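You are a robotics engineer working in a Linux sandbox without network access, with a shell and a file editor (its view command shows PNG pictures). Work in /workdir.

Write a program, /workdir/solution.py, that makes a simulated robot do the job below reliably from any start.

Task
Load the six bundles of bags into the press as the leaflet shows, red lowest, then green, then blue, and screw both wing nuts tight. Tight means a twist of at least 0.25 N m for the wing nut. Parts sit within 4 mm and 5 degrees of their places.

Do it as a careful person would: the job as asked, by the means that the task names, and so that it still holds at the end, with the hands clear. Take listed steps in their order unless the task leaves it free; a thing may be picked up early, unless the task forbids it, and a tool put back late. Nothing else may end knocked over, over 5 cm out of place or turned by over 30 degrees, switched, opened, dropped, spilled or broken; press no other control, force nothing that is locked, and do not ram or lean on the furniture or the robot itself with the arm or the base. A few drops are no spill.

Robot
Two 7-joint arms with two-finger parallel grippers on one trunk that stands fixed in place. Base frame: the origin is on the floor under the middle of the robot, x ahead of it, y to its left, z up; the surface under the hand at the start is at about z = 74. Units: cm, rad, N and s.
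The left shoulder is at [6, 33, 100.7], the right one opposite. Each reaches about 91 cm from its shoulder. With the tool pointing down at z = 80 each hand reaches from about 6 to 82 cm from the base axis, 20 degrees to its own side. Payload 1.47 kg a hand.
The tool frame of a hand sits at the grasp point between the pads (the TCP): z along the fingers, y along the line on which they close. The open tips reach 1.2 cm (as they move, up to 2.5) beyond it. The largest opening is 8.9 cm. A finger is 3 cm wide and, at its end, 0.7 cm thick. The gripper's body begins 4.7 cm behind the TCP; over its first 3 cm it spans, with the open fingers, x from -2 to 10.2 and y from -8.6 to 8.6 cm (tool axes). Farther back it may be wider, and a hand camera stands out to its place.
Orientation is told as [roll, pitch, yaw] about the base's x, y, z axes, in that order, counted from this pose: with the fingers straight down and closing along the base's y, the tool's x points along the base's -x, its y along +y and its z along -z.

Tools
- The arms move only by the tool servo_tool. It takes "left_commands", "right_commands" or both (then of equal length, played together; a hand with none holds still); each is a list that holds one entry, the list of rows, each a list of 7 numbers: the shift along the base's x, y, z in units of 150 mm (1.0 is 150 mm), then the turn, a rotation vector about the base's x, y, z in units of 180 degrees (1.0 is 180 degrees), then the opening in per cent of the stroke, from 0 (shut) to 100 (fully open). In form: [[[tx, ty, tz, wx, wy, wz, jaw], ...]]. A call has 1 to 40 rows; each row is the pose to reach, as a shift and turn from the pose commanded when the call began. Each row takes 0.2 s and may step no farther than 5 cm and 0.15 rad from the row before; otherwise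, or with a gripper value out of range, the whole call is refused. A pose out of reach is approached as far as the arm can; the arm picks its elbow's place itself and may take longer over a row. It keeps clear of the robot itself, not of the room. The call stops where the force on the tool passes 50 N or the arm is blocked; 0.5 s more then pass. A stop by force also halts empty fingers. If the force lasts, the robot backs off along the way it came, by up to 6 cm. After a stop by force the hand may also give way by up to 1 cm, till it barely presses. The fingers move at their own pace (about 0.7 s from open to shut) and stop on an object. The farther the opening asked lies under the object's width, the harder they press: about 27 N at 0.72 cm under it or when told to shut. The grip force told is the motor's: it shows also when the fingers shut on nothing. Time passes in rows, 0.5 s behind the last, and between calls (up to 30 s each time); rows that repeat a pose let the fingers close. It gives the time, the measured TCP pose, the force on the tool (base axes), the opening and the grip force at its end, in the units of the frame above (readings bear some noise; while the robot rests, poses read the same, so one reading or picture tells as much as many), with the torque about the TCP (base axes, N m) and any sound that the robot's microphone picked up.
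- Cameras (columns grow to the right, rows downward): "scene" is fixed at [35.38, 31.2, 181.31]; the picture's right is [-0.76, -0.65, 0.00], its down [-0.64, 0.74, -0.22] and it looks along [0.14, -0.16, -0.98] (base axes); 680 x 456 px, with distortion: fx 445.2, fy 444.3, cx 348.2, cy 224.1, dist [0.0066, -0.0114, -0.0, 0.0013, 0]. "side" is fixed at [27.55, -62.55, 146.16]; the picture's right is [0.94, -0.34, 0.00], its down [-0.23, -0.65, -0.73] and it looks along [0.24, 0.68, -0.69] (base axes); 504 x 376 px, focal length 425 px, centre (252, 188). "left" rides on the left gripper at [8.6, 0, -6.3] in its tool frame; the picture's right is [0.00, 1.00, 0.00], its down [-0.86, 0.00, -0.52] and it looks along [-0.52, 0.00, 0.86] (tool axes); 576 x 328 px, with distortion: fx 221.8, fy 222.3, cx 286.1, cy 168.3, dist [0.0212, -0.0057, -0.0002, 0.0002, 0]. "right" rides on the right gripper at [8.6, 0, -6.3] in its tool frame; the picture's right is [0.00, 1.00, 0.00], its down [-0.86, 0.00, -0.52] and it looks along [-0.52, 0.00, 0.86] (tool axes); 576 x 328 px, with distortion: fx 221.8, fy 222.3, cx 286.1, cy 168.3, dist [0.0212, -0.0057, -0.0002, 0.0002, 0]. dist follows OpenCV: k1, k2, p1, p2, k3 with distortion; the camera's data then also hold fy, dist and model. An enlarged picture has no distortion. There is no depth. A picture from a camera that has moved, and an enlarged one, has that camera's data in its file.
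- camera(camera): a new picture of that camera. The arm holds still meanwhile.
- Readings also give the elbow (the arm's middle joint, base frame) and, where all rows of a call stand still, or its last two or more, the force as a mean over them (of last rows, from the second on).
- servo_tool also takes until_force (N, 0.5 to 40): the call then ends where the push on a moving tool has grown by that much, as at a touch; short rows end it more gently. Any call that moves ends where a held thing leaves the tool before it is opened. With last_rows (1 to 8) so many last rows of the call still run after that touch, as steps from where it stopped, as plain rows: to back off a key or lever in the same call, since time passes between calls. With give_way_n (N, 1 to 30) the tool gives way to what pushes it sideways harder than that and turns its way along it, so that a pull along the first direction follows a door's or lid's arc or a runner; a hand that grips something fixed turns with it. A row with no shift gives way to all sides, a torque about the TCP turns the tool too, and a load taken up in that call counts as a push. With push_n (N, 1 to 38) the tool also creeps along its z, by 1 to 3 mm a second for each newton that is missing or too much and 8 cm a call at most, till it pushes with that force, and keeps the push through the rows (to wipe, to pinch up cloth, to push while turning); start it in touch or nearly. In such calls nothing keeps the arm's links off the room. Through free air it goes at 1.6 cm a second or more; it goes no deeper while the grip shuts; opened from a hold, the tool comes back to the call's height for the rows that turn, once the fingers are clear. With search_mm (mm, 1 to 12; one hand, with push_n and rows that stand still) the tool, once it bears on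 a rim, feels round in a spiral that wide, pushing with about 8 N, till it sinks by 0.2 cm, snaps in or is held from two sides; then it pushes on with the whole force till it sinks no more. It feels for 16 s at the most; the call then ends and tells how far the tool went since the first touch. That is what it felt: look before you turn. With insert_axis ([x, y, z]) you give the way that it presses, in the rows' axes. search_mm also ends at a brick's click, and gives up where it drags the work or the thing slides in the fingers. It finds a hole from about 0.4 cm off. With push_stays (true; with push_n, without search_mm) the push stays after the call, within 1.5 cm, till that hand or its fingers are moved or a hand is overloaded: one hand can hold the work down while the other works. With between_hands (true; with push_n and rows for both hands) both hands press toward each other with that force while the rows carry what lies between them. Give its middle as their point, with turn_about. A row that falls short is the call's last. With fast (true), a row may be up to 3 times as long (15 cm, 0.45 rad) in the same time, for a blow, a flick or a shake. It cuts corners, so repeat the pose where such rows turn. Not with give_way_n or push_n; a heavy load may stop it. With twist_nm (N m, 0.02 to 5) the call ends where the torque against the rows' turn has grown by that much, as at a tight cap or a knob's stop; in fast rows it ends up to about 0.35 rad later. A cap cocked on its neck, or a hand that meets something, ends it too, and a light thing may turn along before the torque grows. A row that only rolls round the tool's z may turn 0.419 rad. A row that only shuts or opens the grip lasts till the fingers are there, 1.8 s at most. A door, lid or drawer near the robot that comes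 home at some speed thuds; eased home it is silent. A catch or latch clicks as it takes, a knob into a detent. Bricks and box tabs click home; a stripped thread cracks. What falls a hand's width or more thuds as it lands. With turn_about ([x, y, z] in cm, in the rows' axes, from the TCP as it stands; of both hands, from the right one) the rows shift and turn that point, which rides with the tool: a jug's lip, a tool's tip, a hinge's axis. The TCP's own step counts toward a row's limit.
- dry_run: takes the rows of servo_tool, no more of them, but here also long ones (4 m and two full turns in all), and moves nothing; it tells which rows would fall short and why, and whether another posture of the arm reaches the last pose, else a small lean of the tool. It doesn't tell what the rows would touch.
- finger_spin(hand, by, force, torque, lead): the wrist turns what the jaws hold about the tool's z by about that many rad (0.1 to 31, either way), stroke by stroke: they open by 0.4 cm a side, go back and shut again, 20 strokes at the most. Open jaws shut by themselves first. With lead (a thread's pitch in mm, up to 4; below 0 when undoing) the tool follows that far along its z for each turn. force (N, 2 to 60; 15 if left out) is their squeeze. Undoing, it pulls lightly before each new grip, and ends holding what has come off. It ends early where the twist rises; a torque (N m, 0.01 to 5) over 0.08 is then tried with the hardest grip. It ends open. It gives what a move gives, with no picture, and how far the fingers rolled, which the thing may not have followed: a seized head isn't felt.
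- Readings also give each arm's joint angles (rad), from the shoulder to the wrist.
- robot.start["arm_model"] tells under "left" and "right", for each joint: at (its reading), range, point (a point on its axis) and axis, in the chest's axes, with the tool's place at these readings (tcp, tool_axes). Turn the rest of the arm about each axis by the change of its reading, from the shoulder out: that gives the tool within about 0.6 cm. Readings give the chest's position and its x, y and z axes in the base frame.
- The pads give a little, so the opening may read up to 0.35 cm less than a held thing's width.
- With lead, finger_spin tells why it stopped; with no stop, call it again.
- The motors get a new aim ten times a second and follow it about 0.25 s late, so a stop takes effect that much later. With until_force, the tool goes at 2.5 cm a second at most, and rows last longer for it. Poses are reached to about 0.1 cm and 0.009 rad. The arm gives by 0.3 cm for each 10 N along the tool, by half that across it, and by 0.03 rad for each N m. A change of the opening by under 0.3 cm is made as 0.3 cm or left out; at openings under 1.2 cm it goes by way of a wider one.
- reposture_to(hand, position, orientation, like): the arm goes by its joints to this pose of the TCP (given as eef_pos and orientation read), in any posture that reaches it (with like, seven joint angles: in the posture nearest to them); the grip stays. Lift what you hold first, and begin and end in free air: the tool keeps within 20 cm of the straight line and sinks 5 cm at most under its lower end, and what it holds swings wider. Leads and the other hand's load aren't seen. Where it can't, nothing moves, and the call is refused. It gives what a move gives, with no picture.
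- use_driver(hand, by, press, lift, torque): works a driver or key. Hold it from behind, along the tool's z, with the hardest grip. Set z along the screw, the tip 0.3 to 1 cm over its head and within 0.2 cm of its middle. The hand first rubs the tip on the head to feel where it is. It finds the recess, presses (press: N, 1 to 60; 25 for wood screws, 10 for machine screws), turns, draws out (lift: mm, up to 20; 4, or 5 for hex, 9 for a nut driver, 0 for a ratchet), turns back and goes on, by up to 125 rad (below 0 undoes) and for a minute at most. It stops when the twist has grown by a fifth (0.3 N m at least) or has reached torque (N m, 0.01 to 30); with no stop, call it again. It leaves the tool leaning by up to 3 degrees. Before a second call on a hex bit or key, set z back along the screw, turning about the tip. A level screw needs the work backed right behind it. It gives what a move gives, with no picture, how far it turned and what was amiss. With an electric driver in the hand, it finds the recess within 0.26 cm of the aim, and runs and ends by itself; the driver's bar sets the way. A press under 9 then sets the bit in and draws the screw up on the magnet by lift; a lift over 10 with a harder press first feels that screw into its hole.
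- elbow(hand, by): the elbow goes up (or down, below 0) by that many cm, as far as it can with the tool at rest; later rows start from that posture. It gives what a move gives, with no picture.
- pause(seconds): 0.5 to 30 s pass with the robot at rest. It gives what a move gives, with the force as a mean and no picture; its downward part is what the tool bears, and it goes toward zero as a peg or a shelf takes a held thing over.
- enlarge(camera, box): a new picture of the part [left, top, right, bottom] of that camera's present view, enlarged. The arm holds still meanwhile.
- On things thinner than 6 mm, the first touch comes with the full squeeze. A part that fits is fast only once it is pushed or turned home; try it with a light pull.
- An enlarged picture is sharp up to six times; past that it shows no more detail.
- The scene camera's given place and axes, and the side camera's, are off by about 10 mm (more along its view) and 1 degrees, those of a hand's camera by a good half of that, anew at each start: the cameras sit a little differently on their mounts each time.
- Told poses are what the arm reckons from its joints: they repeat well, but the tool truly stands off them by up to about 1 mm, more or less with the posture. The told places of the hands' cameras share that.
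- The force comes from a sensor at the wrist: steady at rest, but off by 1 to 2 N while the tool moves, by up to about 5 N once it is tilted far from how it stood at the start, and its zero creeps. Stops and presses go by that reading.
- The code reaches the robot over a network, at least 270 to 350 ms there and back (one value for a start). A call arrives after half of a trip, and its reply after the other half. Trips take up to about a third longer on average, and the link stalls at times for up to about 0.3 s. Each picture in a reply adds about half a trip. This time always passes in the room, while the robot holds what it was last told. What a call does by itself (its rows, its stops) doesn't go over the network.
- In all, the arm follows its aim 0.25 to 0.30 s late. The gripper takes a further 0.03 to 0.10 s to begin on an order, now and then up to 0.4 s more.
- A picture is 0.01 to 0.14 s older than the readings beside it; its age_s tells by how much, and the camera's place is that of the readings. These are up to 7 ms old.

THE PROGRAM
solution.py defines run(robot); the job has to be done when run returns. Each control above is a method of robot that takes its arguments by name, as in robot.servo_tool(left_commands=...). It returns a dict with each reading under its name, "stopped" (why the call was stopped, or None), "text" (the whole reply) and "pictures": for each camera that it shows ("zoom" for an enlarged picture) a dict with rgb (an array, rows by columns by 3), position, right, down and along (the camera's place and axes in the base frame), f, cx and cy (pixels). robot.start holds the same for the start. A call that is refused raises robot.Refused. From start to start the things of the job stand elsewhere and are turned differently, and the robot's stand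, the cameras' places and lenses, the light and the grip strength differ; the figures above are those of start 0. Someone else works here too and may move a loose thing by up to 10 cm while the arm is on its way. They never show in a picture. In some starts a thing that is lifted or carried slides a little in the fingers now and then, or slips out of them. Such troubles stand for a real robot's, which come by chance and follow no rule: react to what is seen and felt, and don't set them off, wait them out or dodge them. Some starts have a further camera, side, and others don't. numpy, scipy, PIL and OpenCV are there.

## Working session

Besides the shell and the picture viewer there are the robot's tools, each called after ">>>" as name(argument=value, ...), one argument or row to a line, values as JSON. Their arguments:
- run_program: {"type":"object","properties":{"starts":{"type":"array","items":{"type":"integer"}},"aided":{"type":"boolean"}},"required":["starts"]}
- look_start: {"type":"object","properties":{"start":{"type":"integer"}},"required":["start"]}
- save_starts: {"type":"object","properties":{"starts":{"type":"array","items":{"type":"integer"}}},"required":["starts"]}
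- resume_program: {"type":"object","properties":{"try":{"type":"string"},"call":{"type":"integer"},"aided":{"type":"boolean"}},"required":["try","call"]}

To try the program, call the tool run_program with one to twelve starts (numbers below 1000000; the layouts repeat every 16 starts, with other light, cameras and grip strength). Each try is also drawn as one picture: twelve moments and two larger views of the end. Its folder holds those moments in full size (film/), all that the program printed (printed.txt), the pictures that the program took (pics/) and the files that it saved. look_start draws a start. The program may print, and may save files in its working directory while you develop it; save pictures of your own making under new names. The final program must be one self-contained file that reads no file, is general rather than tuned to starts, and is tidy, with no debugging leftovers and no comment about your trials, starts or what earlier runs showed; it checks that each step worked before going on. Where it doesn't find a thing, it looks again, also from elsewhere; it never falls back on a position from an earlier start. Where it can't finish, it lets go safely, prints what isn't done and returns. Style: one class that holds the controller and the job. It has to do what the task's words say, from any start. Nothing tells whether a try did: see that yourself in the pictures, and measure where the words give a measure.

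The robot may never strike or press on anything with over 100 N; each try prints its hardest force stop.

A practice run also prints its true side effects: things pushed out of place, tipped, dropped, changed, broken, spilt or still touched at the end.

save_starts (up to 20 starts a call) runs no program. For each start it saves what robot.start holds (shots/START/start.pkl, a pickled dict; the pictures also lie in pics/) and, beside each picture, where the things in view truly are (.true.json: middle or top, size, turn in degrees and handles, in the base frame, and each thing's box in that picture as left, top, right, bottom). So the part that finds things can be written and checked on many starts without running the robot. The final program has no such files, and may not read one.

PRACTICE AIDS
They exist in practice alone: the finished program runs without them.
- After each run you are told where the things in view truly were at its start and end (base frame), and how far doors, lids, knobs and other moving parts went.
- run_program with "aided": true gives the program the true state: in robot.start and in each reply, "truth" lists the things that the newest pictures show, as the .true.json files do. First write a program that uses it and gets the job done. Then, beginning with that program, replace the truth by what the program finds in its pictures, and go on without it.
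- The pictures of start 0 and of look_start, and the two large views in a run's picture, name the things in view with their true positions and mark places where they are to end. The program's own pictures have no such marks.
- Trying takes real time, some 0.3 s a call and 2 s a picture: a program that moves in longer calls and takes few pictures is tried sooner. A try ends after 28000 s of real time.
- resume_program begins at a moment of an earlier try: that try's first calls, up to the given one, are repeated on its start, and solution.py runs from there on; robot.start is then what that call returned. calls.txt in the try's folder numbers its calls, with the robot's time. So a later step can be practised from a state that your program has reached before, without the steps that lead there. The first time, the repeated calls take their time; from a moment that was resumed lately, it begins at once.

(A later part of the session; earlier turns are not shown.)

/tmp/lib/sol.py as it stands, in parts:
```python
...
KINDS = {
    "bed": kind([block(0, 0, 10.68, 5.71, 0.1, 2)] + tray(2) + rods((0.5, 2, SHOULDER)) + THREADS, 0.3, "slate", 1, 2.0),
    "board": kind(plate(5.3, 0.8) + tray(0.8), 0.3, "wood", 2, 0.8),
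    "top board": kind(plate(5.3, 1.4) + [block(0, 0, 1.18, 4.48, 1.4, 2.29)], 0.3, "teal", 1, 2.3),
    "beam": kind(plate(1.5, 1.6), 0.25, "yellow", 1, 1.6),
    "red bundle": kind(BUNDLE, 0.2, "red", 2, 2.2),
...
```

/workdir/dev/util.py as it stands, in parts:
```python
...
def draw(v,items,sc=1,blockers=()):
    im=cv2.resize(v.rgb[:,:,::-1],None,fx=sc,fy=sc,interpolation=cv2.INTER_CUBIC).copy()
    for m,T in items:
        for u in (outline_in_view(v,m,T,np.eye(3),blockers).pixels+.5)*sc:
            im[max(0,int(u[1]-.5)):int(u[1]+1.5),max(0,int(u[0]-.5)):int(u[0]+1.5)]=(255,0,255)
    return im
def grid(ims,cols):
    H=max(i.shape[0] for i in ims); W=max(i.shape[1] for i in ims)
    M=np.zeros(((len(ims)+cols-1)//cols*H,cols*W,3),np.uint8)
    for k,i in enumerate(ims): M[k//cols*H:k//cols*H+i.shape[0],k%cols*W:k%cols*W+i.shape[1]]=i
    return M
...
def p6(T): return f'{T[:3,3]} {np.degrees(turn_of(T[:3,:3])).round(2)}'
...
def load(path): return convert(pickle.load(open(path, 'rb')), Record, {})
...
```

```bash
cd /workdir; for s in 33 42 46; do echo "== $s"; awk '{ if ($1+0>0) n=$1+0; if ($0 ~ /visit/) v++; if (v>=2 && v<=5) { if ($0 ~ /fit nut/) { y=$NF; } if ($0 ~ /nut height/) printf "\n%d h%s yaw %s:", n, $4, y; if ($0 ~ /twist_nm/) { match($0,/twist_nm.: [0-9.]+/); a=substr($0,RSTART+11,4); match($0,/gap=[0-9.]+/); g=substr($0,RSTART+4,4); r=""; if (match($0,/row [0-9]+/)) r="!" substr($0,RSTART+4,RLENGTH-4); } if ($0 ~ /## twist/) printf " [%s%s %s@%s g%s]", a, r, $3, $5, g; if ($0 ~ /visit/) printf " VISIT" } }' runs/022_start$s/log.txt | head -24; done; grep -h "|" runs/022_start{33,42,46}/log.txt | grep -v "stopped\|joints allow" | sed 's/[0-9.-]\+/N/g' | sort | uniq -c | sort -rn | head
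```

```text
== 33
 VISIT
658 h-0.1 yaw 120.3/120.0: [0.15 0.03@3.21 g1.88]
664 h-0.15 yaw 16.9/-62.0: [0.15 0.0@3.16 g1.83]
670 h-0.26 yaw 128.8/129.0: VISIT
679 h0.04 yaw 72.0/129.0: [0.15 0.08@3.16 g1.88]
685 h-0.0 yaw -109.9/129.0: [0.15 0.11@3.12 g1.76]
691 h-0.17 yaw 159.0/129.0: VISIT
700 h-0.28 yaw 128.5/129.0: [0.15!13 -0.1@1.08 g1.76] [0.48 0.14@1.88 g1.76] [0.24 0.15@2.67 g1.76] [0.23!12 0.05@2.92 g1.76] [0.33!3 0.06@2.92 g1.76]
710 h-0.27 yaw -15.8/-15.0: [0.15!6 -0.02@0.38 g1.76] [0.4}!3 0.06@0.4 g1.76]
717 h-0.32 yaw -15.7/-15.0: [0.15!6 0.08@0.38 g1.76] [0.3}!3 -0.01@0.39 g1.76]
724 h-0.29 yaw -15.6/-15.0: [0.15!6 0.03@0.38 g1.76] [0.35!4 0.1@0.41 g1.81]
731 h-0.27 yaw -15.7/-15.0: [0.15!6 0.08@0.38 g1.81] [0.3}!3 0.12@0.4 g1.81]
738 h-0.32 yaw 37.3/-15.0: [0.15!6 0.08@0.39 g1.76] [0.3}!3 0.1@0.41 g1.76]
745 h-0.32 yaw -15.9/-15.0: [0.15!5 -0.02@0.37 g1.76] [0.4}!4 0.11@0.39 g1.81]
752 h-0.26 yaw -15.7/-15.0: VISIT
761 h-0.13 yaw 93.4/-15.0: [0.15!10 -0.09@0.86 g1.76] [0.47!6 0.12@0.95 g1.81] [0.26!2 0.14@0.95 g1.81]
769 h-0.12 yaw 124.6/-15.0: [0.15!6 0.03@0.39 g1.76] [0.35!3 0.08@0.4 g1.76]
776 h-0.12 yaw 61.7/-15.0: [0.15!6 0.09@0.38 g1.76] [0.29!3 0.03@0.4 g1.76]
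783 h-0.11 yaw 61.7/-15.0: [0.15!6 0.07@0.38 g1.76] [0.31!3 0.05@0.39 g1.76]
790 h-0.13 yaw 126.2/-15.0: [0.15!6 -0.01@0.39 g1.76] [0.39!3 0.05@0.4 g1.76]
797 h-0.13 yaw 121.6/-15.0: [0.15!6 0.14@0.39 g1.76] [0.24!3 0.08@0.4 g1.76]
804 h-0.13 yaw 61.6/-15.0: [0.15!6 0.04@0.39 g1.76] [0.33!3 0.03@0.4 g1.76]
811 h-0.14 yaw 61.8/-15.0: [0.15!6 0.05@0.4 g1.76] [0.33!3 0.07@0.41 g1.76]
818 h-0.12 yaw 127.2/-15.0: [0.15!6 0.03@0.4 g1.76] [0.35!3 0.05@0.41 g1.76]
== 42
 VISIT
612 h-0.02 yaw -63.1/-64.0: [0.15 0.04@3.17 g1.89]
618 h-0.05 yaw 115.7/115.0: [0.15 0.03@3.15 g1.89]
624 h-0.15 yaw -64.4/-65.0: VISIT
633 h0.02 yaw 71.7/-65.0: [0.15 0.0@3.17 g1.89]
639 h-0.05 yaw -109.2/-65.0: [0.15 0.06@3.15 g1.77]
645 h-0.14 yaw 91.5/-65.0: VISIT
654 h-0.17 yaw -64.3/-65.0: [0.15!31 -0.01@2.92 g1.77] [0.39!3 0.13@2.94 g1.79]
661 h-0.2 yaw 151.5/151.0: [0.15!6 0.1@0.4 g1.77] [0.28!3 0.07@0.41 g1.77]
668 h-0.17 yaw 151.3/151.0: [0.15!6 0.15@0.41 g1.77] [0.23!3 0.09@0.42 g1.77]
675 h-0.16 yaw 151.1/151.0: [0.15!6 0.1@0.39 g1.77] [0.27!3 0.07@0.4 g1.77]
682 h-0.17 yaw 151.5/151.0: [0.15!6 0.22@0.41 g1.77] [0.16!3 0.1@0.42 g1.77]
689 h-0.19 yaw 151.4/151.0: [0.15!6 0.1@0.4 g1.77] [0.28!3 0.1@0.42 g1.77]
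696 h-0.2 yaw 151.2/151.0: [0.15!6 0.1@0.4 g1.77] [0.27!3 0.06@0.41 g1.77]
703 h-0.16 yaw 151.2/151.0: VISIT
712 h-0.13 yaw 91.8/151.0: [0.15!15 0.12@1.34 g1.77] [0.26!3 0.13@1.34 g1.77]
719 h-0.21 yaw 37.6/152.0: [0.15!6 0.16@0.39 g1.77] [0.22!3 0.08@0.4 g1.77]
726 h-0.18 yaw 37.4/152.0: [0.15!6 0.1@0.4 g1.77] [0.28!3 0.15@0.4 g1.77]
733 h-0.2 yaw 37.6/152.0: [0.15!6 0.1@0.4 g1.77] [0.28!3 0.1@0.4 g1.77]
740 h-0.22 yaw 37.7/152.0: [0.15!6 0.1@0.39 g1.77] [0.28!3 0.09@0.39 g1.77]
747 h-0.19 yaw 37.7/152.0: [0.15!6 0.08@0.39 g1.77] [0.3}!3 0.1@0.4 g1.77]
754 h-0.19 yaw 37.4/152.0: [0.15!6 0.3@0.38 g1.77] [0.08!3 0.08@0.39 g1.77]
761 h-0.23 yaw 37.8/152.0: [0.15!6 0.06@0.39 g1.77] [0.32!3 0.1@0.39 g1.77]
768 h-0.23 yaw 37.9/152.0: [0.15!6 0.1@0.39 g1.77] [0.27!3 0.12@0.41 g1.79]
== 46
 VISIT
567 h-0.04 yaw 64.5/-96.0: [0.15 0.03@3.15 g1.89]
573 h-0.16 yaw -115.1/-96.0: [0.15 0.05@3.15 g1.89]
579 h-0.17 yaw 145.2/-96.0: VISIT
587 h0.06 yaw -95.2/-96.0: [0.15 0.05@3.19 g1.89]
593 h-0.08 yaw 82.4/81.0: [0.15 0.07@3.15 g1.76]
599 h-0.14 yaw -75.4/-76.0: VISIT
607 h-0.11 yaw 63.7/-76.0: [0.15!10 -0.06@0.77 g1.76] [0.44 0.1@1.56 g1.76] [0.28 0.11@2.37 g1.76] [0.27!26 0.09@2.95 g1.76] [0.29!3 0.14@2.95 g1.76]
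617 h-0.29 yaw -81.6/-76.0: [0.15!6 0.03@0.41 g1.76] [0.35!3 0.11@0.43 g1.79]
624 h-0.28 yaw -81.7/-76.0: [0.15!6 0.05@0.4 g1.76] [0.33!3 0.08@0.42 g1.76]
631 h-0.31 yaw -81.7/-76.0: [0.15!6 0.05@0.4 g1.76] [0.33!3 0.07@0.42 g1.79]
638 h-0.28 yaw -81.8/-76.0: [0.15!6 0.05@0.4 g1.76] [0.33!3 0.06@0.41 g1.76]
645 h-0.3 yaw -81.7/-76.0: [0.15!6 0.04@0.4 g1.76] [0.34!3 0.04@0.42 g1.76]
652 h-0.32 yaw -81.5/-76.0: VISIT
660 h-0.04 yaw -75.5/-76.0: [0.15!19 -0.06@1.66 g1.76] [0.44 0.1@2.46 g1.76] [0.28!34 0.1@3.22 g1.76] [0.28!3 0.08@3.22 g1.76]
669 h-0.17 yaw 123.8/123.0: [0.15!6 0.03@0.4 g1.76] [0.35!3 0.08@0.42 g1.76]
676 h-0.22 yaw 124.0/123.0: [0.15!6 0.04@0.39 g1.76] [0.34!3 0.11@0.42 g1.79]
683 h-0.19 yaw 123.8/123.0: [0.15!6 0.05@0.39 g1.76] [0.33!3 0.16@0.41 g1.79]
690 h-0.22 yaw 124.0/123.0: [0.15!6 0.05@0.4 g1.76] [0.33!4 0.09@0.43 g1.79]
697 h-0.22 yaw 124.0/123.0: [0.15!6 0.04@0.4 g1.76] [0.33!3 0.14@0.42 g1.79]
704 h-0.22 yaw 123.9/123.0:
```

```bash
cd /workdir; grep -h -i "thud\|sound\|crack\|heard" runs/022_start*/log.txt | cut -c1-200 | head -5; for s in 37 41; do echo == $s; awk '{ if ($1+0>0) n=$1+0; if ($0 ~ /MISHAP/ || $0 ~ /dump.*(washer|nut)/) print n": "$0 }' runs/022_start$s/log.txt | cut -c1-60 | tail -17 | tr '\n' ';'; echo; done; W=150 dev/lg 022_start37 520 560 | cut -c1-150
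```

```text
      | heard: thud
      | heard: thud
      | heard: thud
      | heard: thud
      | heard: thud
== 37
62: ## MISHAP the buffer is not where it was;80: ## MISHAP stopped in row 8 (left hand): the held thing l;253: ## MISHAP stopped in row 6 (left hand): the held thing ;400: ## MISHAP the buffer is not where it was;476: ## dump 476 advance washer;498: ## dump 498 advance washer;521: ## dump 521 advance nut;542: ## dump 542 advance nut;547: ## MISHAP the nut has rolled;560: ## MISHAP stopped in row 4 (left hand): the held thing ;570: ## MISHAP the nut is not where it was;580: ## MISHAP the nut is not where it was;589: ## MISHAP the nut is not where it was;603: ## MISHAP the nut has rolled;609: ## MISHAP the nut is not where it was;622: ## MISHAP the nut is not where it was;631: ## MISHAP the nut is not where it was;
== 41
228: ## MISHAP the nut is not where it was;469: ## dump 469 advance washer;491: ## dump 491 advance washer;504: ## MISHAP stopped (right hand): the held thing left the;532: ## dump 532 advance nut;538: ## MISHAP the nut is not where it was;547: ## MISHAP the nut is not where it was;556: ## MISHAP the nut is not where it was;565: ## MISHAP the nut is not where it was;574: ## MISHAP the nut is not where it was;583: ## MISHAP the nut is not where it was;592: ## MISHAP the nut is not where it was;601: ## MISHAP the nut is not where it was;
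520 enlarge {camera: right, box: [155, 164, 443, 328]}
## fit nut sup 0.90 n 249 moved [-0.03 0.06 -0.19] [0.2 0.5 0.3] vs truth [-2.72 54.05 17.34] yaw 130.1/21.0
## seat nut 0.9 249 [-0.03 0.06 -0.19] 0.5
521 t=1245.7 r p=[ 61.49 11.7 104.03] F=[ 0.2 0.1 -0.7] T=[ 0.06 -0.09 0. ] gap=5.51 g=0.0
## dump 521 advance nut
522 t=1250.8 r p=[ 61.49 11.7 104.01] F=[ 0.1 0.1 -0.8] T=[ 0.07 -0.1 -0.01] gap=6.12 g=0.1
523 reposture_to {hand: right} t=1252.5 r p=[ 67.19 4.4 106.25] F=[ 0.1 0.4 -0.6] T=[ 0.03 -0.08 -0.04] gap=6.12 g=0.1
524 reposture_to {hand: right} t=1255.3 r p=[ 78.14 -29.4 88.95] F=[-0.3 0.3 -0.4] T=[-0.05 -0.07 -0.02] gap=6.12 g=0.1
525 reposture_to {hand: right} t=1258.1 r p=[ 64.55 -41.04 103.98] F=[-0.2 0.3 -0.4] T=[-0.06 -0.04 0. ] gap=6.12 g=0.1
526 t=1260.7 r p=[ 64.66 -41.07 84.91] F=[-0.1 0.5 -0.2] T=[-0.09 -0.03 0. ] gap=6.12 g=0.1
527 enlarge {camera: right, box: [151, 37, 439, 201]}
## fit nut sup 0.94 n 236 moved [ 0.06 -0.11 -0. ] [ 0. -0. -0.1] vs truth [-0.03 0.06 0.05] yaw 20.1/21.0
## fit nut sup 0.60 n 248 moved [ 0.03 -0.14 0. ] [-0. -0. -2.8] vs truth [-0.06 0.02 0.05] yaw 17.4/21.0
## fit nut sup 0.60 n 250 moved [ 0.11 -0.11 -0. ] [-0. -0. 2.2] vs truth [0.03 0.05 0.04] yaw 22.4/21.0
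528 t=1263.0 r p=[ 64.6 -41.24 84.92] F=[-0.2 0.2 -0.2] T=[-0.04 -0.04 0. ] gap=6.12 g=0.0
529 {until_force: 2.5} t=1267.3 r p=[ 64.68 -41.1 76.97] F=[-0.4 0. -0.4] T=[-0.04 -0.07 0.01] gap=6.12 g=0.0
530 enlarge {camera: right, box: [154, 144, 442, 308]}
## fit nut sup 0.95 n 240 moved [ 0.03 -0.05 0.01] [-0.1 -0. -0.1] vs truth [0. 0.01 0.05] yaw 19.9/21.0
## fit nut sup 0.51 n 235 moved [ 0.04 -0.07 -0. ] [-0.1 0. 0.1] vs truth [ 0.02 -0.01 0.04] yaw 20.1/21.0
## fit nut sup 0.50 n 238 moved [ 0.05 -0.07 -0. ] [-0. -0. 0.2] vs truth [ 0.02 -0.01 0.04] yaw 20.3/21.0
531 t=1269.6 r p=[ 64.65 -41.09 76.97] F=[-0.2 0.4 -0.2] T=[-0.07 -0.06 0. ] gap=4.93 g=25.9
532 t=1272.0 r p=[ 64.63 -41.15 79.93] F=[-0.2 0.4 -0.9] T=[-0.1 -0.04 -0.01] gap=4.93 g=25.5
533 t=1274.2 r p=[ 64.63 -41.07 84.97] F=[-0.5 0.5 -0.8] T=[-0.1 -0.08 0.01] gap=4.93 g=25.8
534 t=1276.7 r p=[ 64.57 -41.09 104.02] F=[-0.3 0.5 -0.8] T=[-0.1 -0.06 0. ] gap=4.93 g=25.5
535 reposture_to {hand: right} t=1278.9 r p=[ 47.54 5.1 104. ] F=[-0.2 0. -0.8] T=[ 0. -0.04 -0.01] gap=4.93 g=26.1
536 enlarge {camera: right, box: [155, 145, 443, 309]}
## fit nut sup 0.93 n 237 moved [ 0.05 0.05 -0.04] [0.5 0.2 0.3] vs truth [-0.02 0.01 -0.06] yaw 89.5/90.0
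537 t=1282.2 r p=[47.51 4.9 85.03] F=[-0.2 0.3 -1. ] T=[-0.05 -0.05 -0.03] gap=4.93 g=25.6
538 {until_force: 2.5} t=1287.7 r p=[47.48 5.01 76.94] F=[ 0.1 0.5 -0.3] T=[-0.06 -0.04 -0.02] gap=4.93 g=25.4 TOUCH r10
## height -0.06
539 t=1289.2 r p=[47.48 5.01 76.94] F=[-0.1 0.3 -0.6] T=[-0.04 -0.05 -0.02] gap=5.51 g=0.0
540 t=1291.2 r p=[47.46 5.03 78.97] F=[ 0.1 0.4 -0.6] T=[-0.06 -0.02 -0.03] gap=5.51 g=0.1
541 t=1293.3 r p=[47.44 5. 85. ] F=[ 0.4 0.2 -0.7] T=[-0.05 0.01 -0.02] gap=5.51 g=0.0
542 t=1295.8 r p=[ 47.63 5.04 103.96] F=[ 0.1 0.3 -0.5] T=[-0.06 -0.01 -0.03] gap=5.51 g=0.0
## dump 542 advance nut
543 reposture_to {hand: right} t=1301.3 r p=[ 30.01 -37.95 109.97] F=[0.3 0.3 0. ] T=[-0.06 0.03 0. ] gap=5.51 g=0.0
544 t=1303.1 l p=[ 30.03 32.97 110.07] F=[-0.1 1. -0.5] T=[-0.15 -0.02 0.04] gap=6.12 g=0.1
545 reposture_to {hand: left} t=1306.8 l p=[ 48.26 4.96 104.03] F=[-0.3 1.1 -0.3] T=[-0.19 -0.05 0.03] gap=6.12 g=0.0
546 t=1309.3 l p=[48.12 5.06 84.51] F=[-0.3 0.8 -0.3] T=[-0.13 -0.05 0.04] gap=6.12 g=0.0
547 enlarge {camera: left, box: [142, 67, 430, 231]}
## fit nut sup 0.68 n 236 moved [ 0.04 -0.32 -0.02] [ 0. -0. -3.7] vs truth [ 0.05 -0.12 0.03] yaw 86.1/90.0
## fit nut sup 0.59 n 245 moved [-0.01 -0.37 0.02] [ 0. 0. -4.9] vs truth [ 0. -0.17 0.07] yaw 84.8/90.0
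## fit nut sup 0.90 n 245 moved [-0.01 -0.24 0.01] [-0.1 0. 0.5] vs truth [ 0. -0.04 0.06] yaw 90.2/90.0
## MISHAP the nut has rolled
548 pause {seconds: 1.0} t=1312.0 r p=[ 30.04 -37.94 109.98] F=[ 0. 0. -0.3] T=[-0.01 -0.01 -0.01] gap=5.51 g=0.0
549 t=1314.5 l p=[ 48.26 5.05 104. ] F=[-0.6 1.1 -0.5] T=[-0.18 -0.08 0.03] gap=6.12 g=0.1
## dump 549 recover 
550 t=1316.5 l p=[ 48.26 5.05 104. ] F=[-0.6 1. -0.4] T=[-0.17 -0.09 0.03] gap=6.12 g=0.1
551 reposture_to {hand: left} t=1317.9 l p=[ 48.37 4.71 104.04] F=[-0.6 0.9 -0.2] T=[-0.16 -0.09 0.03] gap=6.12 g=0.0
552 t=1320.5 l p=[48.27 4.85 84.32] F=[-0.4 1.2 0. ] T=[-0.19 -0.07 0.03] gap=6.12 g=0.1
553 enlarge {camera: left, box: [142, 66, 430, 230]}
## fit nut sup 0.68 n 236 moved [ 0.01 -0.04 -0.02] [ 0. -0. -4.1] vs truth [ 0.01 -0.08 0.04] yaw 86.1/90.0
## fit nut sup 0.58 n 245 moved [-0.04 -0.09 0.02] [ 0. 0. -5.1] vs truth [-0.04 -0.13 0.08] yaw 85.1/90.0
## fit nut sup 0.88 n 245 moved [-0.03 0.03 0.01] [-0.1 0. -0.1] vs truth [-0.03 -0.01 0.07] yaw 90.1/90.0
554 t=1322.8 l p=[48.38 4.72 84.48] F=[-0.2 1.3 -0.3] T=[-0.21 -0.04 0.04] gap=6.12 g=0.0
555 {until_force: 2.5} t=1327.2 l p=[48.34 4.79 76.35] F=[-0.2 0.8 -0.4] T=[-0.14 -0.04 0.03] gap=6.12 g=0.0
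556 enlarge {camera: left, box: [143, 143, 431, 307]}
## fit nut sup 0.52 n 233 moved [ 0.13 -0.08 0. ] [ 0. -0. -0.6] vs truth [ 0.1 -0.09 0.07] yaw 89.5/90.0
## fit nut sup 0.38 n 237 moved [ 0.15 -0.24 -0.02] [-0. -0. -9.8] vs truth [ 0.13 -0.24 0.05] yaw 80.2/90.0
## fit nut sup 0.81 n 239 moved [ 0.11 -0.07 0.02] [-0.1 0. 0. ] vs truth [ 0.08 -0.08 0.09] yaw 90.1/90.0
557 t=1329.8 l p=[48.31 4.83 76.34] F=[-0.1 1.3 0. ] T=[-0.13 -0.05 0.03] gap=4.83 g=24.4
558 t=1332.1 l p=[48.28 4.83 79.33] F=[-0.4 1. -0.9] T=[-0.16 -0.07 0.04] gap=4.83 g=24.3
559 t=1334.2 l p=[48.29 4.79 84.35] F=[-0.5 1. -0.5] T=[-0.15 -0.07 0.04] gap=4.83 g=24.8
560 t=1335.8 l p=[48.31 4.85 95.13] F=[-0.5 1.1 -0.6] T=[-0.17 -0.07 0.04] gap=3.81 g=0.1 STOP stopped in row 4 (left hand): the held thing left the t
 | heard: thud
## MISHAP stopped in row 4 (left hand): the held thing left the tool; the commanded pose is now the measured one
```

```bash
cd /workdir/dev; python - <<'EOF'
from util import *
ims=[]
for run,calls in (('022_start37',(570,580,603)),('022_start41',(538,547,556))):
    for c in calls:
        fs=sorted(glob.glob(f'/workdir/runs/{run}/fits/{c:04d}_*.pkl'),key=lambda f:int(f.split('_')[-1][:-4])); ds=[load(f) for f in fs]
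        d=max(ds,key=lambda d:d['result'].support); v=d['view']
        im=draw(v,[(KINDS[d['name']].shape,d['result'].pose)],1,d['blockers']); ims.append(im[:,80:500])
        print(run,c,[round(d['result'].support,2) for d in ds],p6(d['result'].pose))
cv2.imwrite('/tmp/a.png',grid(ims,3))
EOF
cd ..; ls runs/022_start36/film | head -20
```

```text
022_start37 570 [np.float64(0.37), np.float64(0.45), np.float64(0.37)] [44.276  4.128 74.925] [ 91.64  -7.52 -35.5 ]
022_start37 580 [np.float64(0.36), np.float64(0.39), np.float64(0.44)] [44.632  4.373 74.95 ] [ 81.79 -37.99 -10.87]
022_start37 603 [np.float64(0.56), np.float64(0.53), np.float64(0.49)] [44.419  4.201 74.941] [ 87.26 -25.9  -25.9 ]
00_0s.png
01_28s.png
02_59s.png
03_117s.png
04_168s.png
05_212s.png
06_266s.png
07_332s.png
08_418s.png
09_523s.png
10_649s.png
11_763s.pngTraceback (most recent call last):
  File "<stdin>", line 6, in <module>
ValueError: max() iterable argument is empty
```

View /tmp/a.png

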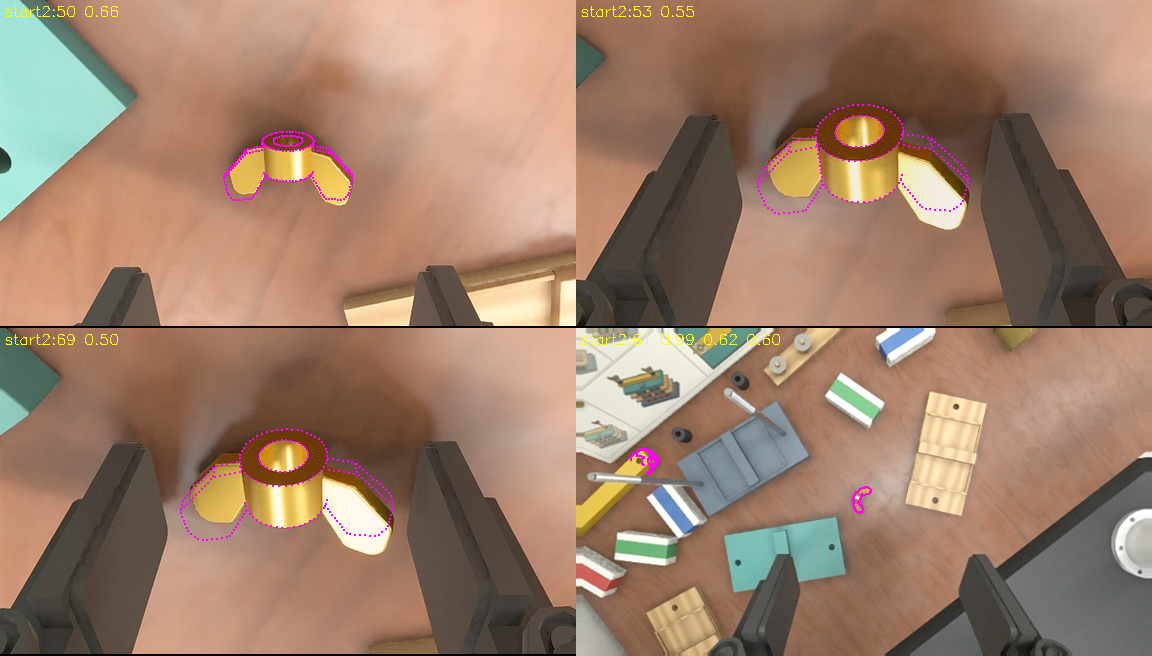

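View /workdir/runs/022_start36/film.png

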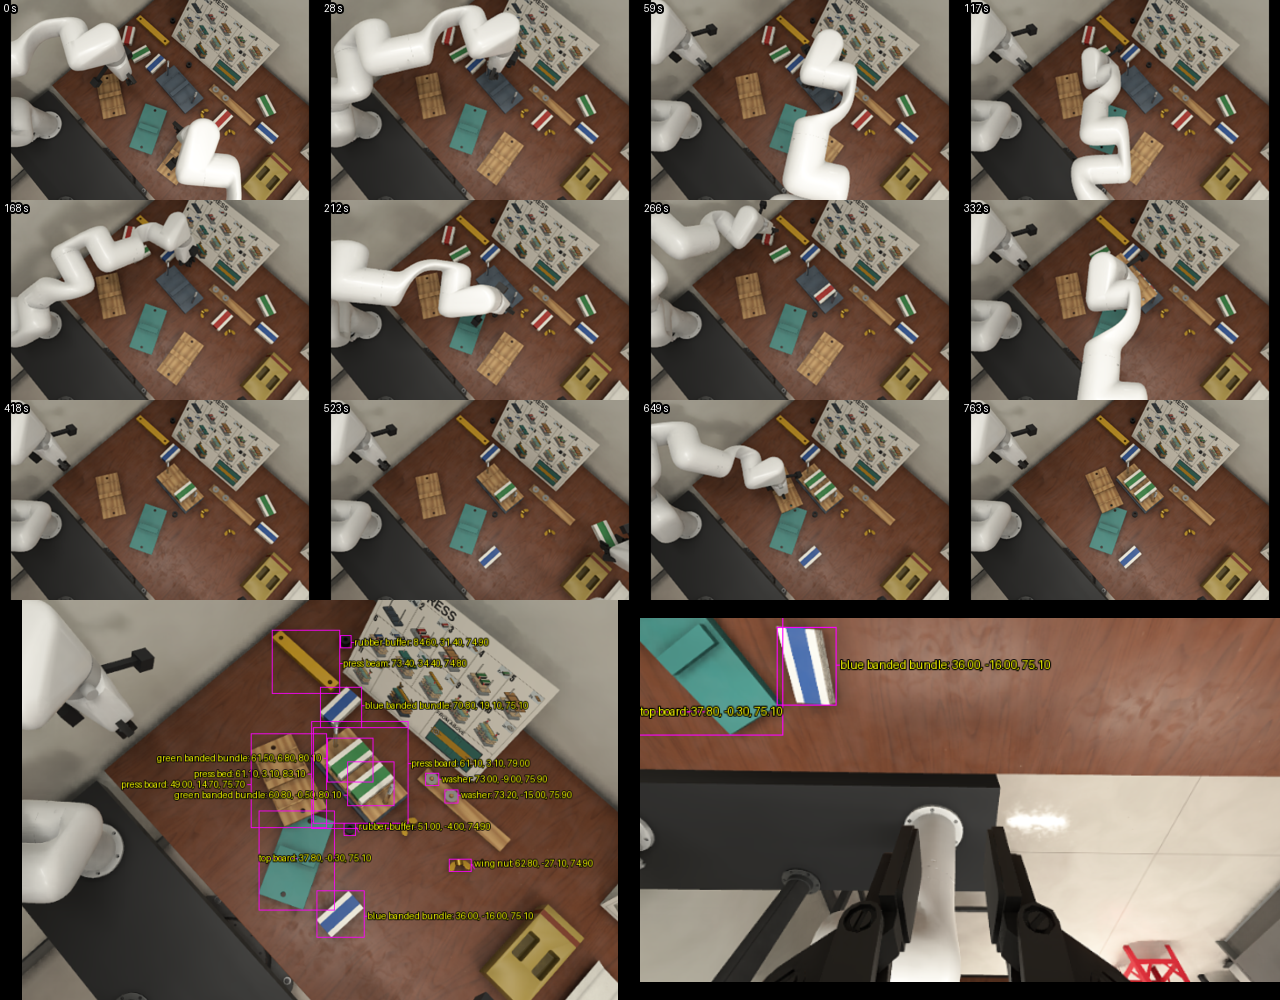

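```bash
cd /workdir/dev; ls ../runs/022_start41/fits | tail -3; ls ../runs/022_start41/fits | wc -l; ls ../runs/022_start41 ../runs/022_start41/pics | tail -5;  W=150 ./lg 022_start41 500 548 | cut -c1-130 | grep -v "^5[0-9]* t=\|reposture" | head -50
```

```text
0597_339.pkl
0597_340.pkl
0597_341.pkl
342
648_zoom.png
653_right.json
653_right.png
657_zoom.json
657_zoom.png
 | heard: thud
 | stopped (right hand): the held thing left the tool; the commanded pose is now the measured one
## MISHAP stopped (right hand): the held thing left the tool; the commanded pose is now the measured one
505 pause {seconds: 1.0} t=1179.3 r p=[77.72 -4.59 94.63] F=[0.5 0. 0.4] T=[-0.02 0.08 0.03] gap=3.77 g=0.0
509 camera {camera: right}
## fit nut sup 0.91 n 246 moved [ 0.01 -0.2 -0. ] [ 0. 0. -4.3] vs truth [13.25 30.8 0.05] yaw -144.3/-49.0
## fit nut sup 0.88 n 249 moved [ 0.04 -0.21 0. ] [ 0. 0. -5.8] vs truth [13.29 30.79 0.05] yaw -145.8/-49.0
## fit nut sup 0.88 n 258 moved [ 0.05 -0.18 -0. ] [ 0. 0. -1.7] vs truth [13.29 30.82 0.05] yaw -141.7/-49.0
## fit nut sup 0.32 n 102 moved [-0.51 -0.79 -0.01] [ 0. -0. 15.1] vs truth [-4. 59.21 0.04] yaw 105.1/-49.0
## fit nut sup 0.40 n 131 moved [-0.12 -0.79 -0.01] [-0. -0. 9.] vs truth [-3.61 59.21 0.04] yaw 99.0/-49.0
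## fit nut sup 0.35 n 98 moved [-0.45 -0.83 -0.01] [-0. 0. 11.8] vs truth [-3.94 59.17 0.04] yaw 101.8/-49.0
## fit nut sup 0.00 n 0 moved [0. 0. 0.] [0. 0. 0.] vs truth [-3.74 35.25 0.05] yaw 100.0/-49.0
## fit nut sup 0.00 n 0 moved [0. 0. 0.] [0. 0. 0.] vs truth [-3.74 35.25 0.05] yaw 100.0/-49.0
## fit nut sup 0.00 n 0 moved [0. 0. 0.] [0. 0. 0.] vs truth [-3.74 35.25 0.05] yaw 100.0/-49.0
## fit nut sup 0.09 n 81 moved [ 0.06 0.25 -0. ] [ 0. 0. -1.8] vs truth [-5.68 29.24 0.05] yaw 38.2/-49.0
## fit nut sup 0.00 n 0 moved [-0.57 1.88 0.04] [ 0. -0.1 -26.3] vs truth [-6.32 30.87 0.09] yaw 13.7/-49.0
## fit nut sup 0.06 n 89 moved [ 0.11 0.24 -0. ] [-0. -0. -1.5] vs truth [-5.64 29.23 0.05] yaw 38.5/-49.0
## fit nut sup 0.62 n 238 moved [-0.56 -0.25 0. ] [-0. 0. -0.7] vs truth [13.43 28.74 0.05] yaw -60.7/-49.0
## fit nut sup 0.52 n 253 moved [-0.6 -0.16 0. ] [-0. 0. -1.7] vs truth [13.39 28.83 0.05] yaw -61.7/-49.0
## fit nut sup 0.56 n 257 moved [-0.57 -0.22 0. ] [ 0. 0. -1.8] vs truth [13.42 28.78 0.05] yaw -61.8/-49.0
## fit nut sup 0.43 n 194 moved [ 0.35 0.15 -0.01] [ 0. 0. 23.6] vs truth [ 9.86 -21.1 0.04] yaw 73.6/-49.0
## fit nut sup 0.52 n 207 moved [ 0.27 -0.06 -0. ] [ 0. -0. 18.1] vs truth [ 9.78 -21.32 0.05] yaw 68.1/-49.0
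## fit nut sup 0.46 n 218 moved [ 0.28 -0.25 0. ] [ 0. -0. 16.9] vs truth [ 9.79 -21.51 0.05] yaw 66.9/-49.0
## fit nut sup 0.63 n 272 moved [-0.12 -0. 0. ] [0. 0. 7.9] vs truth [13.38 30.5 0.31] yaw 27.9/-49.0
## fit nut sup 0.00 n 0 moved [-0.05 0.31 0.01] [ 0. -0. -7.3] vs truth [-4.55 30.56 0.32] yaw 22.7/-49.0
## fit nut sup 0.00 n 0 moved [-0.68 -0.21 -0.02] [-0.1 -0. 29.9] vs truth [-4.18 58.53 0.29] yaw 134.9/-49.0
## fit nut sup 0.61 n 272 moved [ 0.27 -0.65 0. ] [ 0. -0. -25.5] vs truth [14.02 31.85 0.31] yaw 69.5/-49.0
## fit nut sup 0.00 n 0 moved [0. 0. 0.] [0. 0. 0.] vs truth [-4. 35.5 0.31] yaw 95.0/-49.0
## fit nut sup 0.53 n 190 moved [-0.05 0.4 -0.01] [ 0. 0. -7.5] vs truth [ 9.45 -22.1 0.3 ] yaw 102.5/-49.0
## dump 509 recover 
513 enlarge {camera: right, box: [145, 70, 433, 234]}
## fit nut sup 0.94 n 249 moved [ 0.11 -0.33 0.02] [-0. -0. -0.1] vs truth [ 0.04 -0.04 0.06] yaw -49.5/-49.0
## fit nut sup 0.67 n 258 moved [ 0.1 -0.32 0.01] [-0. -0. -0.4] vs truth [ 0.03 -0.03 0.05] yaw -49.8/-49.0
## fit nut sup 0.63 n 244 moved [ 0.12 -0.33 0. ] [ 0. 0. -8.] vs truth [ 0.06 -0.05 0.05] yaw -57.4/-49.0
515 {until_force: 2.5} t=1206.7 r p=[ 58.49 -36.12 76.61] F=[ 0.2 -0.2 0.3] T=[0.05 0.03 0.01] gap=6.07 g=0.1
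516 enlarge {camera: right, box: [148, 136, 436, 300]}
## fit nut sup 0.91 n 250 moved [-0.04 -0.01 0.02] [ 0. -0. 0.1] vs truth [ 0. -0.06 0.09] yaw -49.4/-49.0
## fit nut sup 0.54 n 264 moved [-0.03 -0. -0. ] [ 0. -0. 0.3] vs truth [ 0.02 -0.04 0.06] yaw -49.2/-49.0
## fit nut sup 0.53 n 264 moved [-0.03 -0. -0. ] [ 0. -0. -0.] vs truth [ 0.02 -0.04 0.06] yaw -49.6/-49.0
523 enlarge {camera: right, box: [148, 136, 436, 300]}
## fit nut sup 0.94 n 246 moved [-0.04 0.08 -0.01] [-0.9 -0.2 0.2] vs truth [-0.08 0.06 0.02] yaw 130.7/131.0
525 enlarge {camera: right, box: [146, 136, 434, 300]}
## fit nut sup 0.96 n 247 moved [ 0.01 0. -0.01] [ 0. -0.2 -0. ] vs truth [-0.14 -0. 0.1 ] yaw 130.7/131.0
## fit rods sup 0.88 n 113 moved [-0.05 0.02 0. ] [0. 0. 0.]
527 {until_force: 2.5} t=1232.6 r p=[59.35 12.15 92.61] F=[ 1. -0.5 -0.1] T=[-0.03 0. 0.06] gap=4.92 g=24.5
## height -0.03
531 enlarge {camera: right, box: [148, 164, 436, 328]}
## fit nut sup 0.94 n 250 moved [-0.03 -0.02 -0.15] [0.3 0.5 0.2] vs truth [-0.13 0.04 0.09] yaw 131.1/131.0
## seat nut 0.94 250 [-0.03 -0.02 -0.15] 0.6
## dump 532 advance nut
```

```bash
cd /workdir/dev; W=150 ./lg 022_start41 533 548 | cut -c1-130 | grep -v "^## fit" | head -20; python - <<'EOF'
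from util import *
ims=[]
for run,calls in (('022_start37',(570,580,603)),):
    for c in calls:
        fs=sorted(glob.glob(f'/workdir/runs/{run}/fits/{c:04d}_*.pkl'),key=lambda f:int(f.split('_')[-1][:-4])); ds=[load(f) for f in fs]
        d=max(ds,key=lambda d:d['result'].support); v=d['view']
        im=draw(v,[(KINDS[d['name']].shape,d['result'].pose)],1,d['blockers']); ims.append(im[:,80:500])
fs=sorted(glob.glob('/workdir/runs/022_start41/pics/*.png')); print([f.split('/')[-1] for f in fs[-6:]])
ims+=[cv2.imread(f)[:,80:500] for f in fs[-3:]]
cv2.imwrite('/tmp/a.png',grid(ims,3))
EOF
```

```text
533 t=1249.1 r p=[ 59.52 12.07 103.99] F=[ 0.5 -0.6 -0.1] T=[-0.01 -0.02 0.13] gap=0.0 g=19.7
534 reposture_to {hand: right} t=1251.2 r p=[ 55.42 5.98 142.05] F=[ 0.7 -0.6 0.4] T=[-0.06 0. 0.11] gap=0.0 g=19.8
535 reposture_to {hand: right} t=1253.1 r p=[ 61.41 -14.46 148.81] F=[ 0.7 -0.3 0.5] T=[-0.03 0.06 0.06] gap=0.0 g=20.5
536 reposture_to {hand: right} t=1256.0 r p=[ 68.51 -8.11 103.97] F=[-0.2 -0.2 -0.4] T=[ 0.07 -0.04 -0.02] gap=0.0 g=19.8
537 t=1258.5 r p=[72.18 -6.67 86.62] F=[-0.2 -0.1 -0.2] T=[ 0.04 -0.03 -0.02] gap=0.0 g=20.0
538 enlarge {camera: right, box: [143, 146, 431, 310]}
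## MISHAP the nut is not where it was
539 pause {seconds: 1.0} t=1261.0 r p=[72.17 -6.68 86.62] F=[ 0. -0.1 -0.4] T=[ 0.05 -0.02 0.01] gap=0.0 g=20.4
540 t=1263.5 r p=[ 68.56 -8.13 104.04] F=[ 0. -0.3 -0.5] T=[ 0.09 -0.02 0. ] gap=0.0 g=20.2
541 t=1265.4 r p=[ 68.53 -8.12 103.99] F=[ 0.1 -0.2 -0.5] T=[ 0.08 -0.01 0.02] gap=8.84 g=0.1
542 reposture_to {hand: right} t=1268.6 r p=[ 68.99 -8.31 105. ] F=[ 0.7 -0.1 0.1] T=[0.02 0.1 0.05] gap=8.84 g=0.1
543 camera {camera: right}
## dump 543 recover 
544 t=1276.7 r p=[ 68.99 -8.29 104.98] F=[ 0.7 -0.2 0.2] T=[0.02 0.1 0.05] gap=0.0 g=21.9
545 reposture_to {hand: right} t=1279.8 r p=[ 68.57 -8.25 104.08] F=[ 0. 0.1 -0.8] T=[ 0.08 -0.02 0.01] gap=0.0 g=20.8
546 t=1282.3 r p=[72.26 -6.79 86.47] F=[ 0. -0.4 -0.4] T=[ 0.09 -0.01 0.01] gap=0.0 g=21.5
547 enlarge {camera: right, box: [143, 146, 431, 310]}
## MISHAP the nut is not where it was
548 pause {seconds: 1.0} t=1284.8 r p=[72.25 -6.8 86.48] F=[ 0. -0.1 -0.5] T=[ 0.07 -0.02 0. ] gap=0.0 g=20.9
['634_right.png', '639_zoom.png', '644_right.png', '648_zoom.png', '653_right.png', '657_zoom.png']
```

View /tmp/a.png

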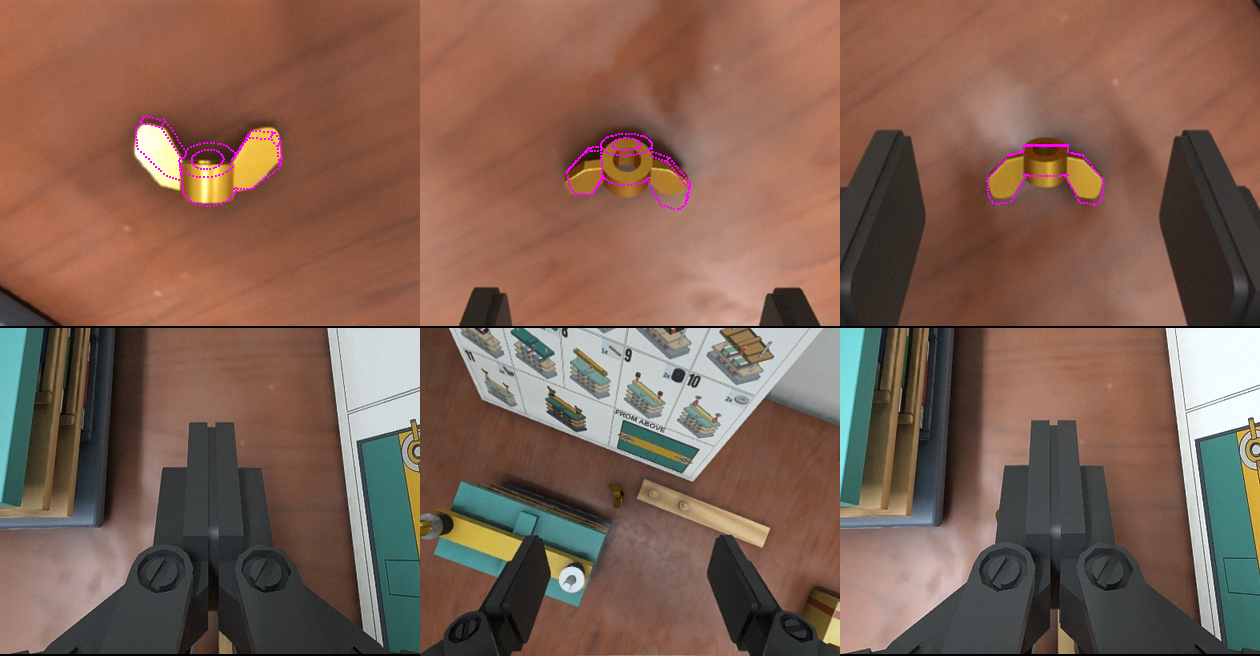

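```bash
cd /workdir; for s in 33 36 37 39 41 42 43 45 46 47; do echo -n "$s: "; awk '/## height/{h=h" "$3} /## seat/{n=split(h,a," "); if (n>1) printf "%s%s; ", $3, h; h=""} /MISHAP.*go down/{printf "FAIL%s; ", h; h=""} /dump/{h=""}' runs/022_start$s/log.txt | cut -c1-420; echo; done; n=$(awk '{ if ($1+0>0) n=$1+0; if ($0 ~ /MISHAP the top board/) print n }' runs/022_start39/log.txt); W=130 dev/lg 022_start39 $((n-25)) $((n-12)) | cut -c1-130;  n=$(awk '{ if ($1+0>0) n=$1+0; if ($0 ~ /MISHAP the red bundle does/) print n }' runs/022_start43/log.txt); W=130 dev/lg 022_start43 $((n-24)) $((n-17)) | cut -c1-130
```

```text
33: board 14.02 14.01 0.05; green 0.23 0.35 -0.03; beam 1.47 1.55 2.11 1.47 2.03 2.53 2.97 2.43 1.53 2.1 0.51; nut 1.02 1.04 1.04 0.57 1.03 -0.04; 

36: 
37: 
39: FAIL 2.75 3.02 3.03 2.98 3.37 2.86 3.23 3.02 2.97 2.96 3.01; top 2.99 -0.01; beam 5.67 0.04; nut 1.05 1.05 1.04 0.9 1.02 -0.04; 

41: board 14.05 14.07 0.07; washer 1.4 1.4 -0.07; 

42: green 0.28 0.03; board 11.02 0.02; top 2.95 0.04; buffer 1.3 -0.1; 

43: FAIL 0.16 0.36 1.0 0.33 0.43 1.05 0.41 0.95 0.38 0.43 0.92; green 0.21 0.01; board 10.96 10.99 5.96 6.23 5.88 6.16 5.97 6.43 5.87 6.25 -0.04; top 2.88 0.01; beam 5.63 -0.04; 

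45: board 5.77 0.08; top 3.02 0.04; beam 0.41 -0.05; washer 1.28 -0.04; nut 1.04 1.02 0.96 1.03 1.0 1.02 1.01 -0.2; 

46: board 6.0 -0.05; blue 0.25 0.27 0.21 0.29 -0.08; top 2.98 2.98 2.95 3.47 -0.05; buffer 1.4 -0.11; 

47: board 8.97 8.97 9.12 8.95 9.4 9.0 8.99 8.99 9.53 -0.04; board 6.01 0.01; beam 5.6 -0.09; buffer 1.38 -0.12; 

296 reposture_to {hand: right} t=715.3 r p=[ 57.71 4.57 104.04] F=[ 0. -0.4 -2.2] T=[ 0.07 -0.03 0.03] gap=2.39 g=27.6
297 camera {camera: right}
## fit top board sup 0.85 n 360 moved [-0.01 0.03 -0. ] [ 0.1 0. -0.6] vs truth [0.04 0.06 0.01] yaw 86.5/-93.0
298 t=717.6 r p=[57.59 4.5 99.06] F=[ 0.5 -0.9 -2. ] T=[0.13 0.06 0.05] gap=2.39 g=27.4
299 camera {camera: right}
## fit top board sup 0.84 n 360 moved [-0. 0. -0.] [ 0. 0. -0.] vs truth [ 0.03 -0.04 -0.08] yaw 86.9/-92.0
## fit rods sup 0.79 n 376 moved [-0.02 -0.15 -0.01] [-0. -0. -0.4]
300 t=720.3 r p=[64.92 4.18 99.02] F=[ 0.5 -0.7 -2.1] T=[0.11 0.06 0.05] gap=2.39 g=28.0
301 {until_force: 2.5} t=727.4 r p=[64.98 4.16 91.33] F=[ 0.7 -0.3 -2.2] T=[0.04 0.07 0.01] gap=2.39 g=27.7 TOUCH r22
## height 2.75
302 t=729.1 r p=[64.8 4.24 92.02] F=[ 1.5 -0.9 -1.8] T=[ 0.13 0.05 -0.03] gap=2.39 g=27.8
## ease [-0.1 -1. -0.1]
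303 {until_force: 2.5} t=731.2 r p=[64.86 4.3 91.6 ] F=[ 0.8 -0.8 -1.8] T=[0.11 0.11 0.05] gap=2.39 g=28.1 TOUCH r6
## height 3.02
304 t=732.9 r p=[64.91 4.09 92.15] F=[ 0.4 -0.3 -2.3] T=[0.06 0.08 0.05] gap=2.39 g=28.1
305 {until_force: 2.5} t=735.3 r p=[64.86 4.13 91.61] F=[ 0.4 -0.2 -1.9] T=[0.11 0.07 0.06] gap=2.39 g=28.0 TOUCH r8
## height 3.03
306 t=737.0 r p=[64.96 4.3 92.15] F=[ 0.1 -0.6 -2.4] T=[0.07 0.06 0.07] gap=2.39 g=27.4
307 {until_force: 2.5} t=739.7 r p=[64.97 4.33 91.56] F=[ 0.5 -0.6 -1.8] T=[0.13 0.07 0.04] gap=2.39 g=27.7 TOUCH r9
## height 2.98
308 t=741.6 r p=[64.81 4.21 92.12] F=[ 2.5 -0.2 -2.4] T=[ 0.14 -0.01 0.2 ] gap=2.39 g=28.0
## ease [ 0.6 -0.1 -1.8]
309 {until_force: 2.5} t=743.2 r p=[64.83 4.28 91.95] F=[ 1.2 -0.8 -2.3] T=[0.09 0.02 0.11] gap=2.39 g=28.1 TOUCH r4
## height 3.37
77 camera {camera: right}
## fit red bundle sup 0.95 n 343 moved [-0.01 -0. 0.04] [ 0.3 -0.6 0.3] vs truth [0.15 0.09 0.05] yaw -85.5/-87.0
78 t=223.4 r p=[59.54 7.6 87.62] F=[-0.6 1. -1.4] T=[-0.11 -0.12 -0.09] gap=4.99 g=25.9
79 camera {camera: right}
## fit red bundle sup 0.94 n 343 moved [-0.01 -0.01 0.01] [-0.3 -0.1 -0.1] vs truth [0.06 0.02 0.04] yaw -87.0/-88.0
## fit bed sup 0.87 n 1012 moved [-0.1 -0.04 -0.05] [0.3 0. 0. ] vs truth [-0.14 -0.09 0. ] yaw 93.2/-87.0
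80 t=225.8 r p=[59.6 7.69 87.74] F=[-0.6 0.8 -1.4] T=[-0.09 -0.12 -0.08] gap=4.99 g=25.2
81 {until_force: 2.5} t=230.8 r p=[59.66 7.62 79.84] F=[ 0.3 1.7 -1.7] T=[-0.07 -0.16 -0.01] gap=4.99 g=25.7 TOUCH r8
## height 0.16
82 t=232.4 r p=[59.38 7.62 80.42] F=[-0.8 1.6 -1.6] T=[-0.07 -0.09 -0.03] gap=4.99 g=26.0
83 {until_force: 2.5} t=234.3 r p=[59.59 7.74 80.04] F=[ 0.1 0.7 -0.5] T=[-0.12 -0.13 -0.06] gap=4.99 g=25.6 TOUCH r5
## height 0.36
84 t=236.0 r p=[59.42 7.62 80.61] F=[-1.1 3.5 -2. ] T=[ 0.01 -0.05 0.12] gap=4.99 g=24.7
```

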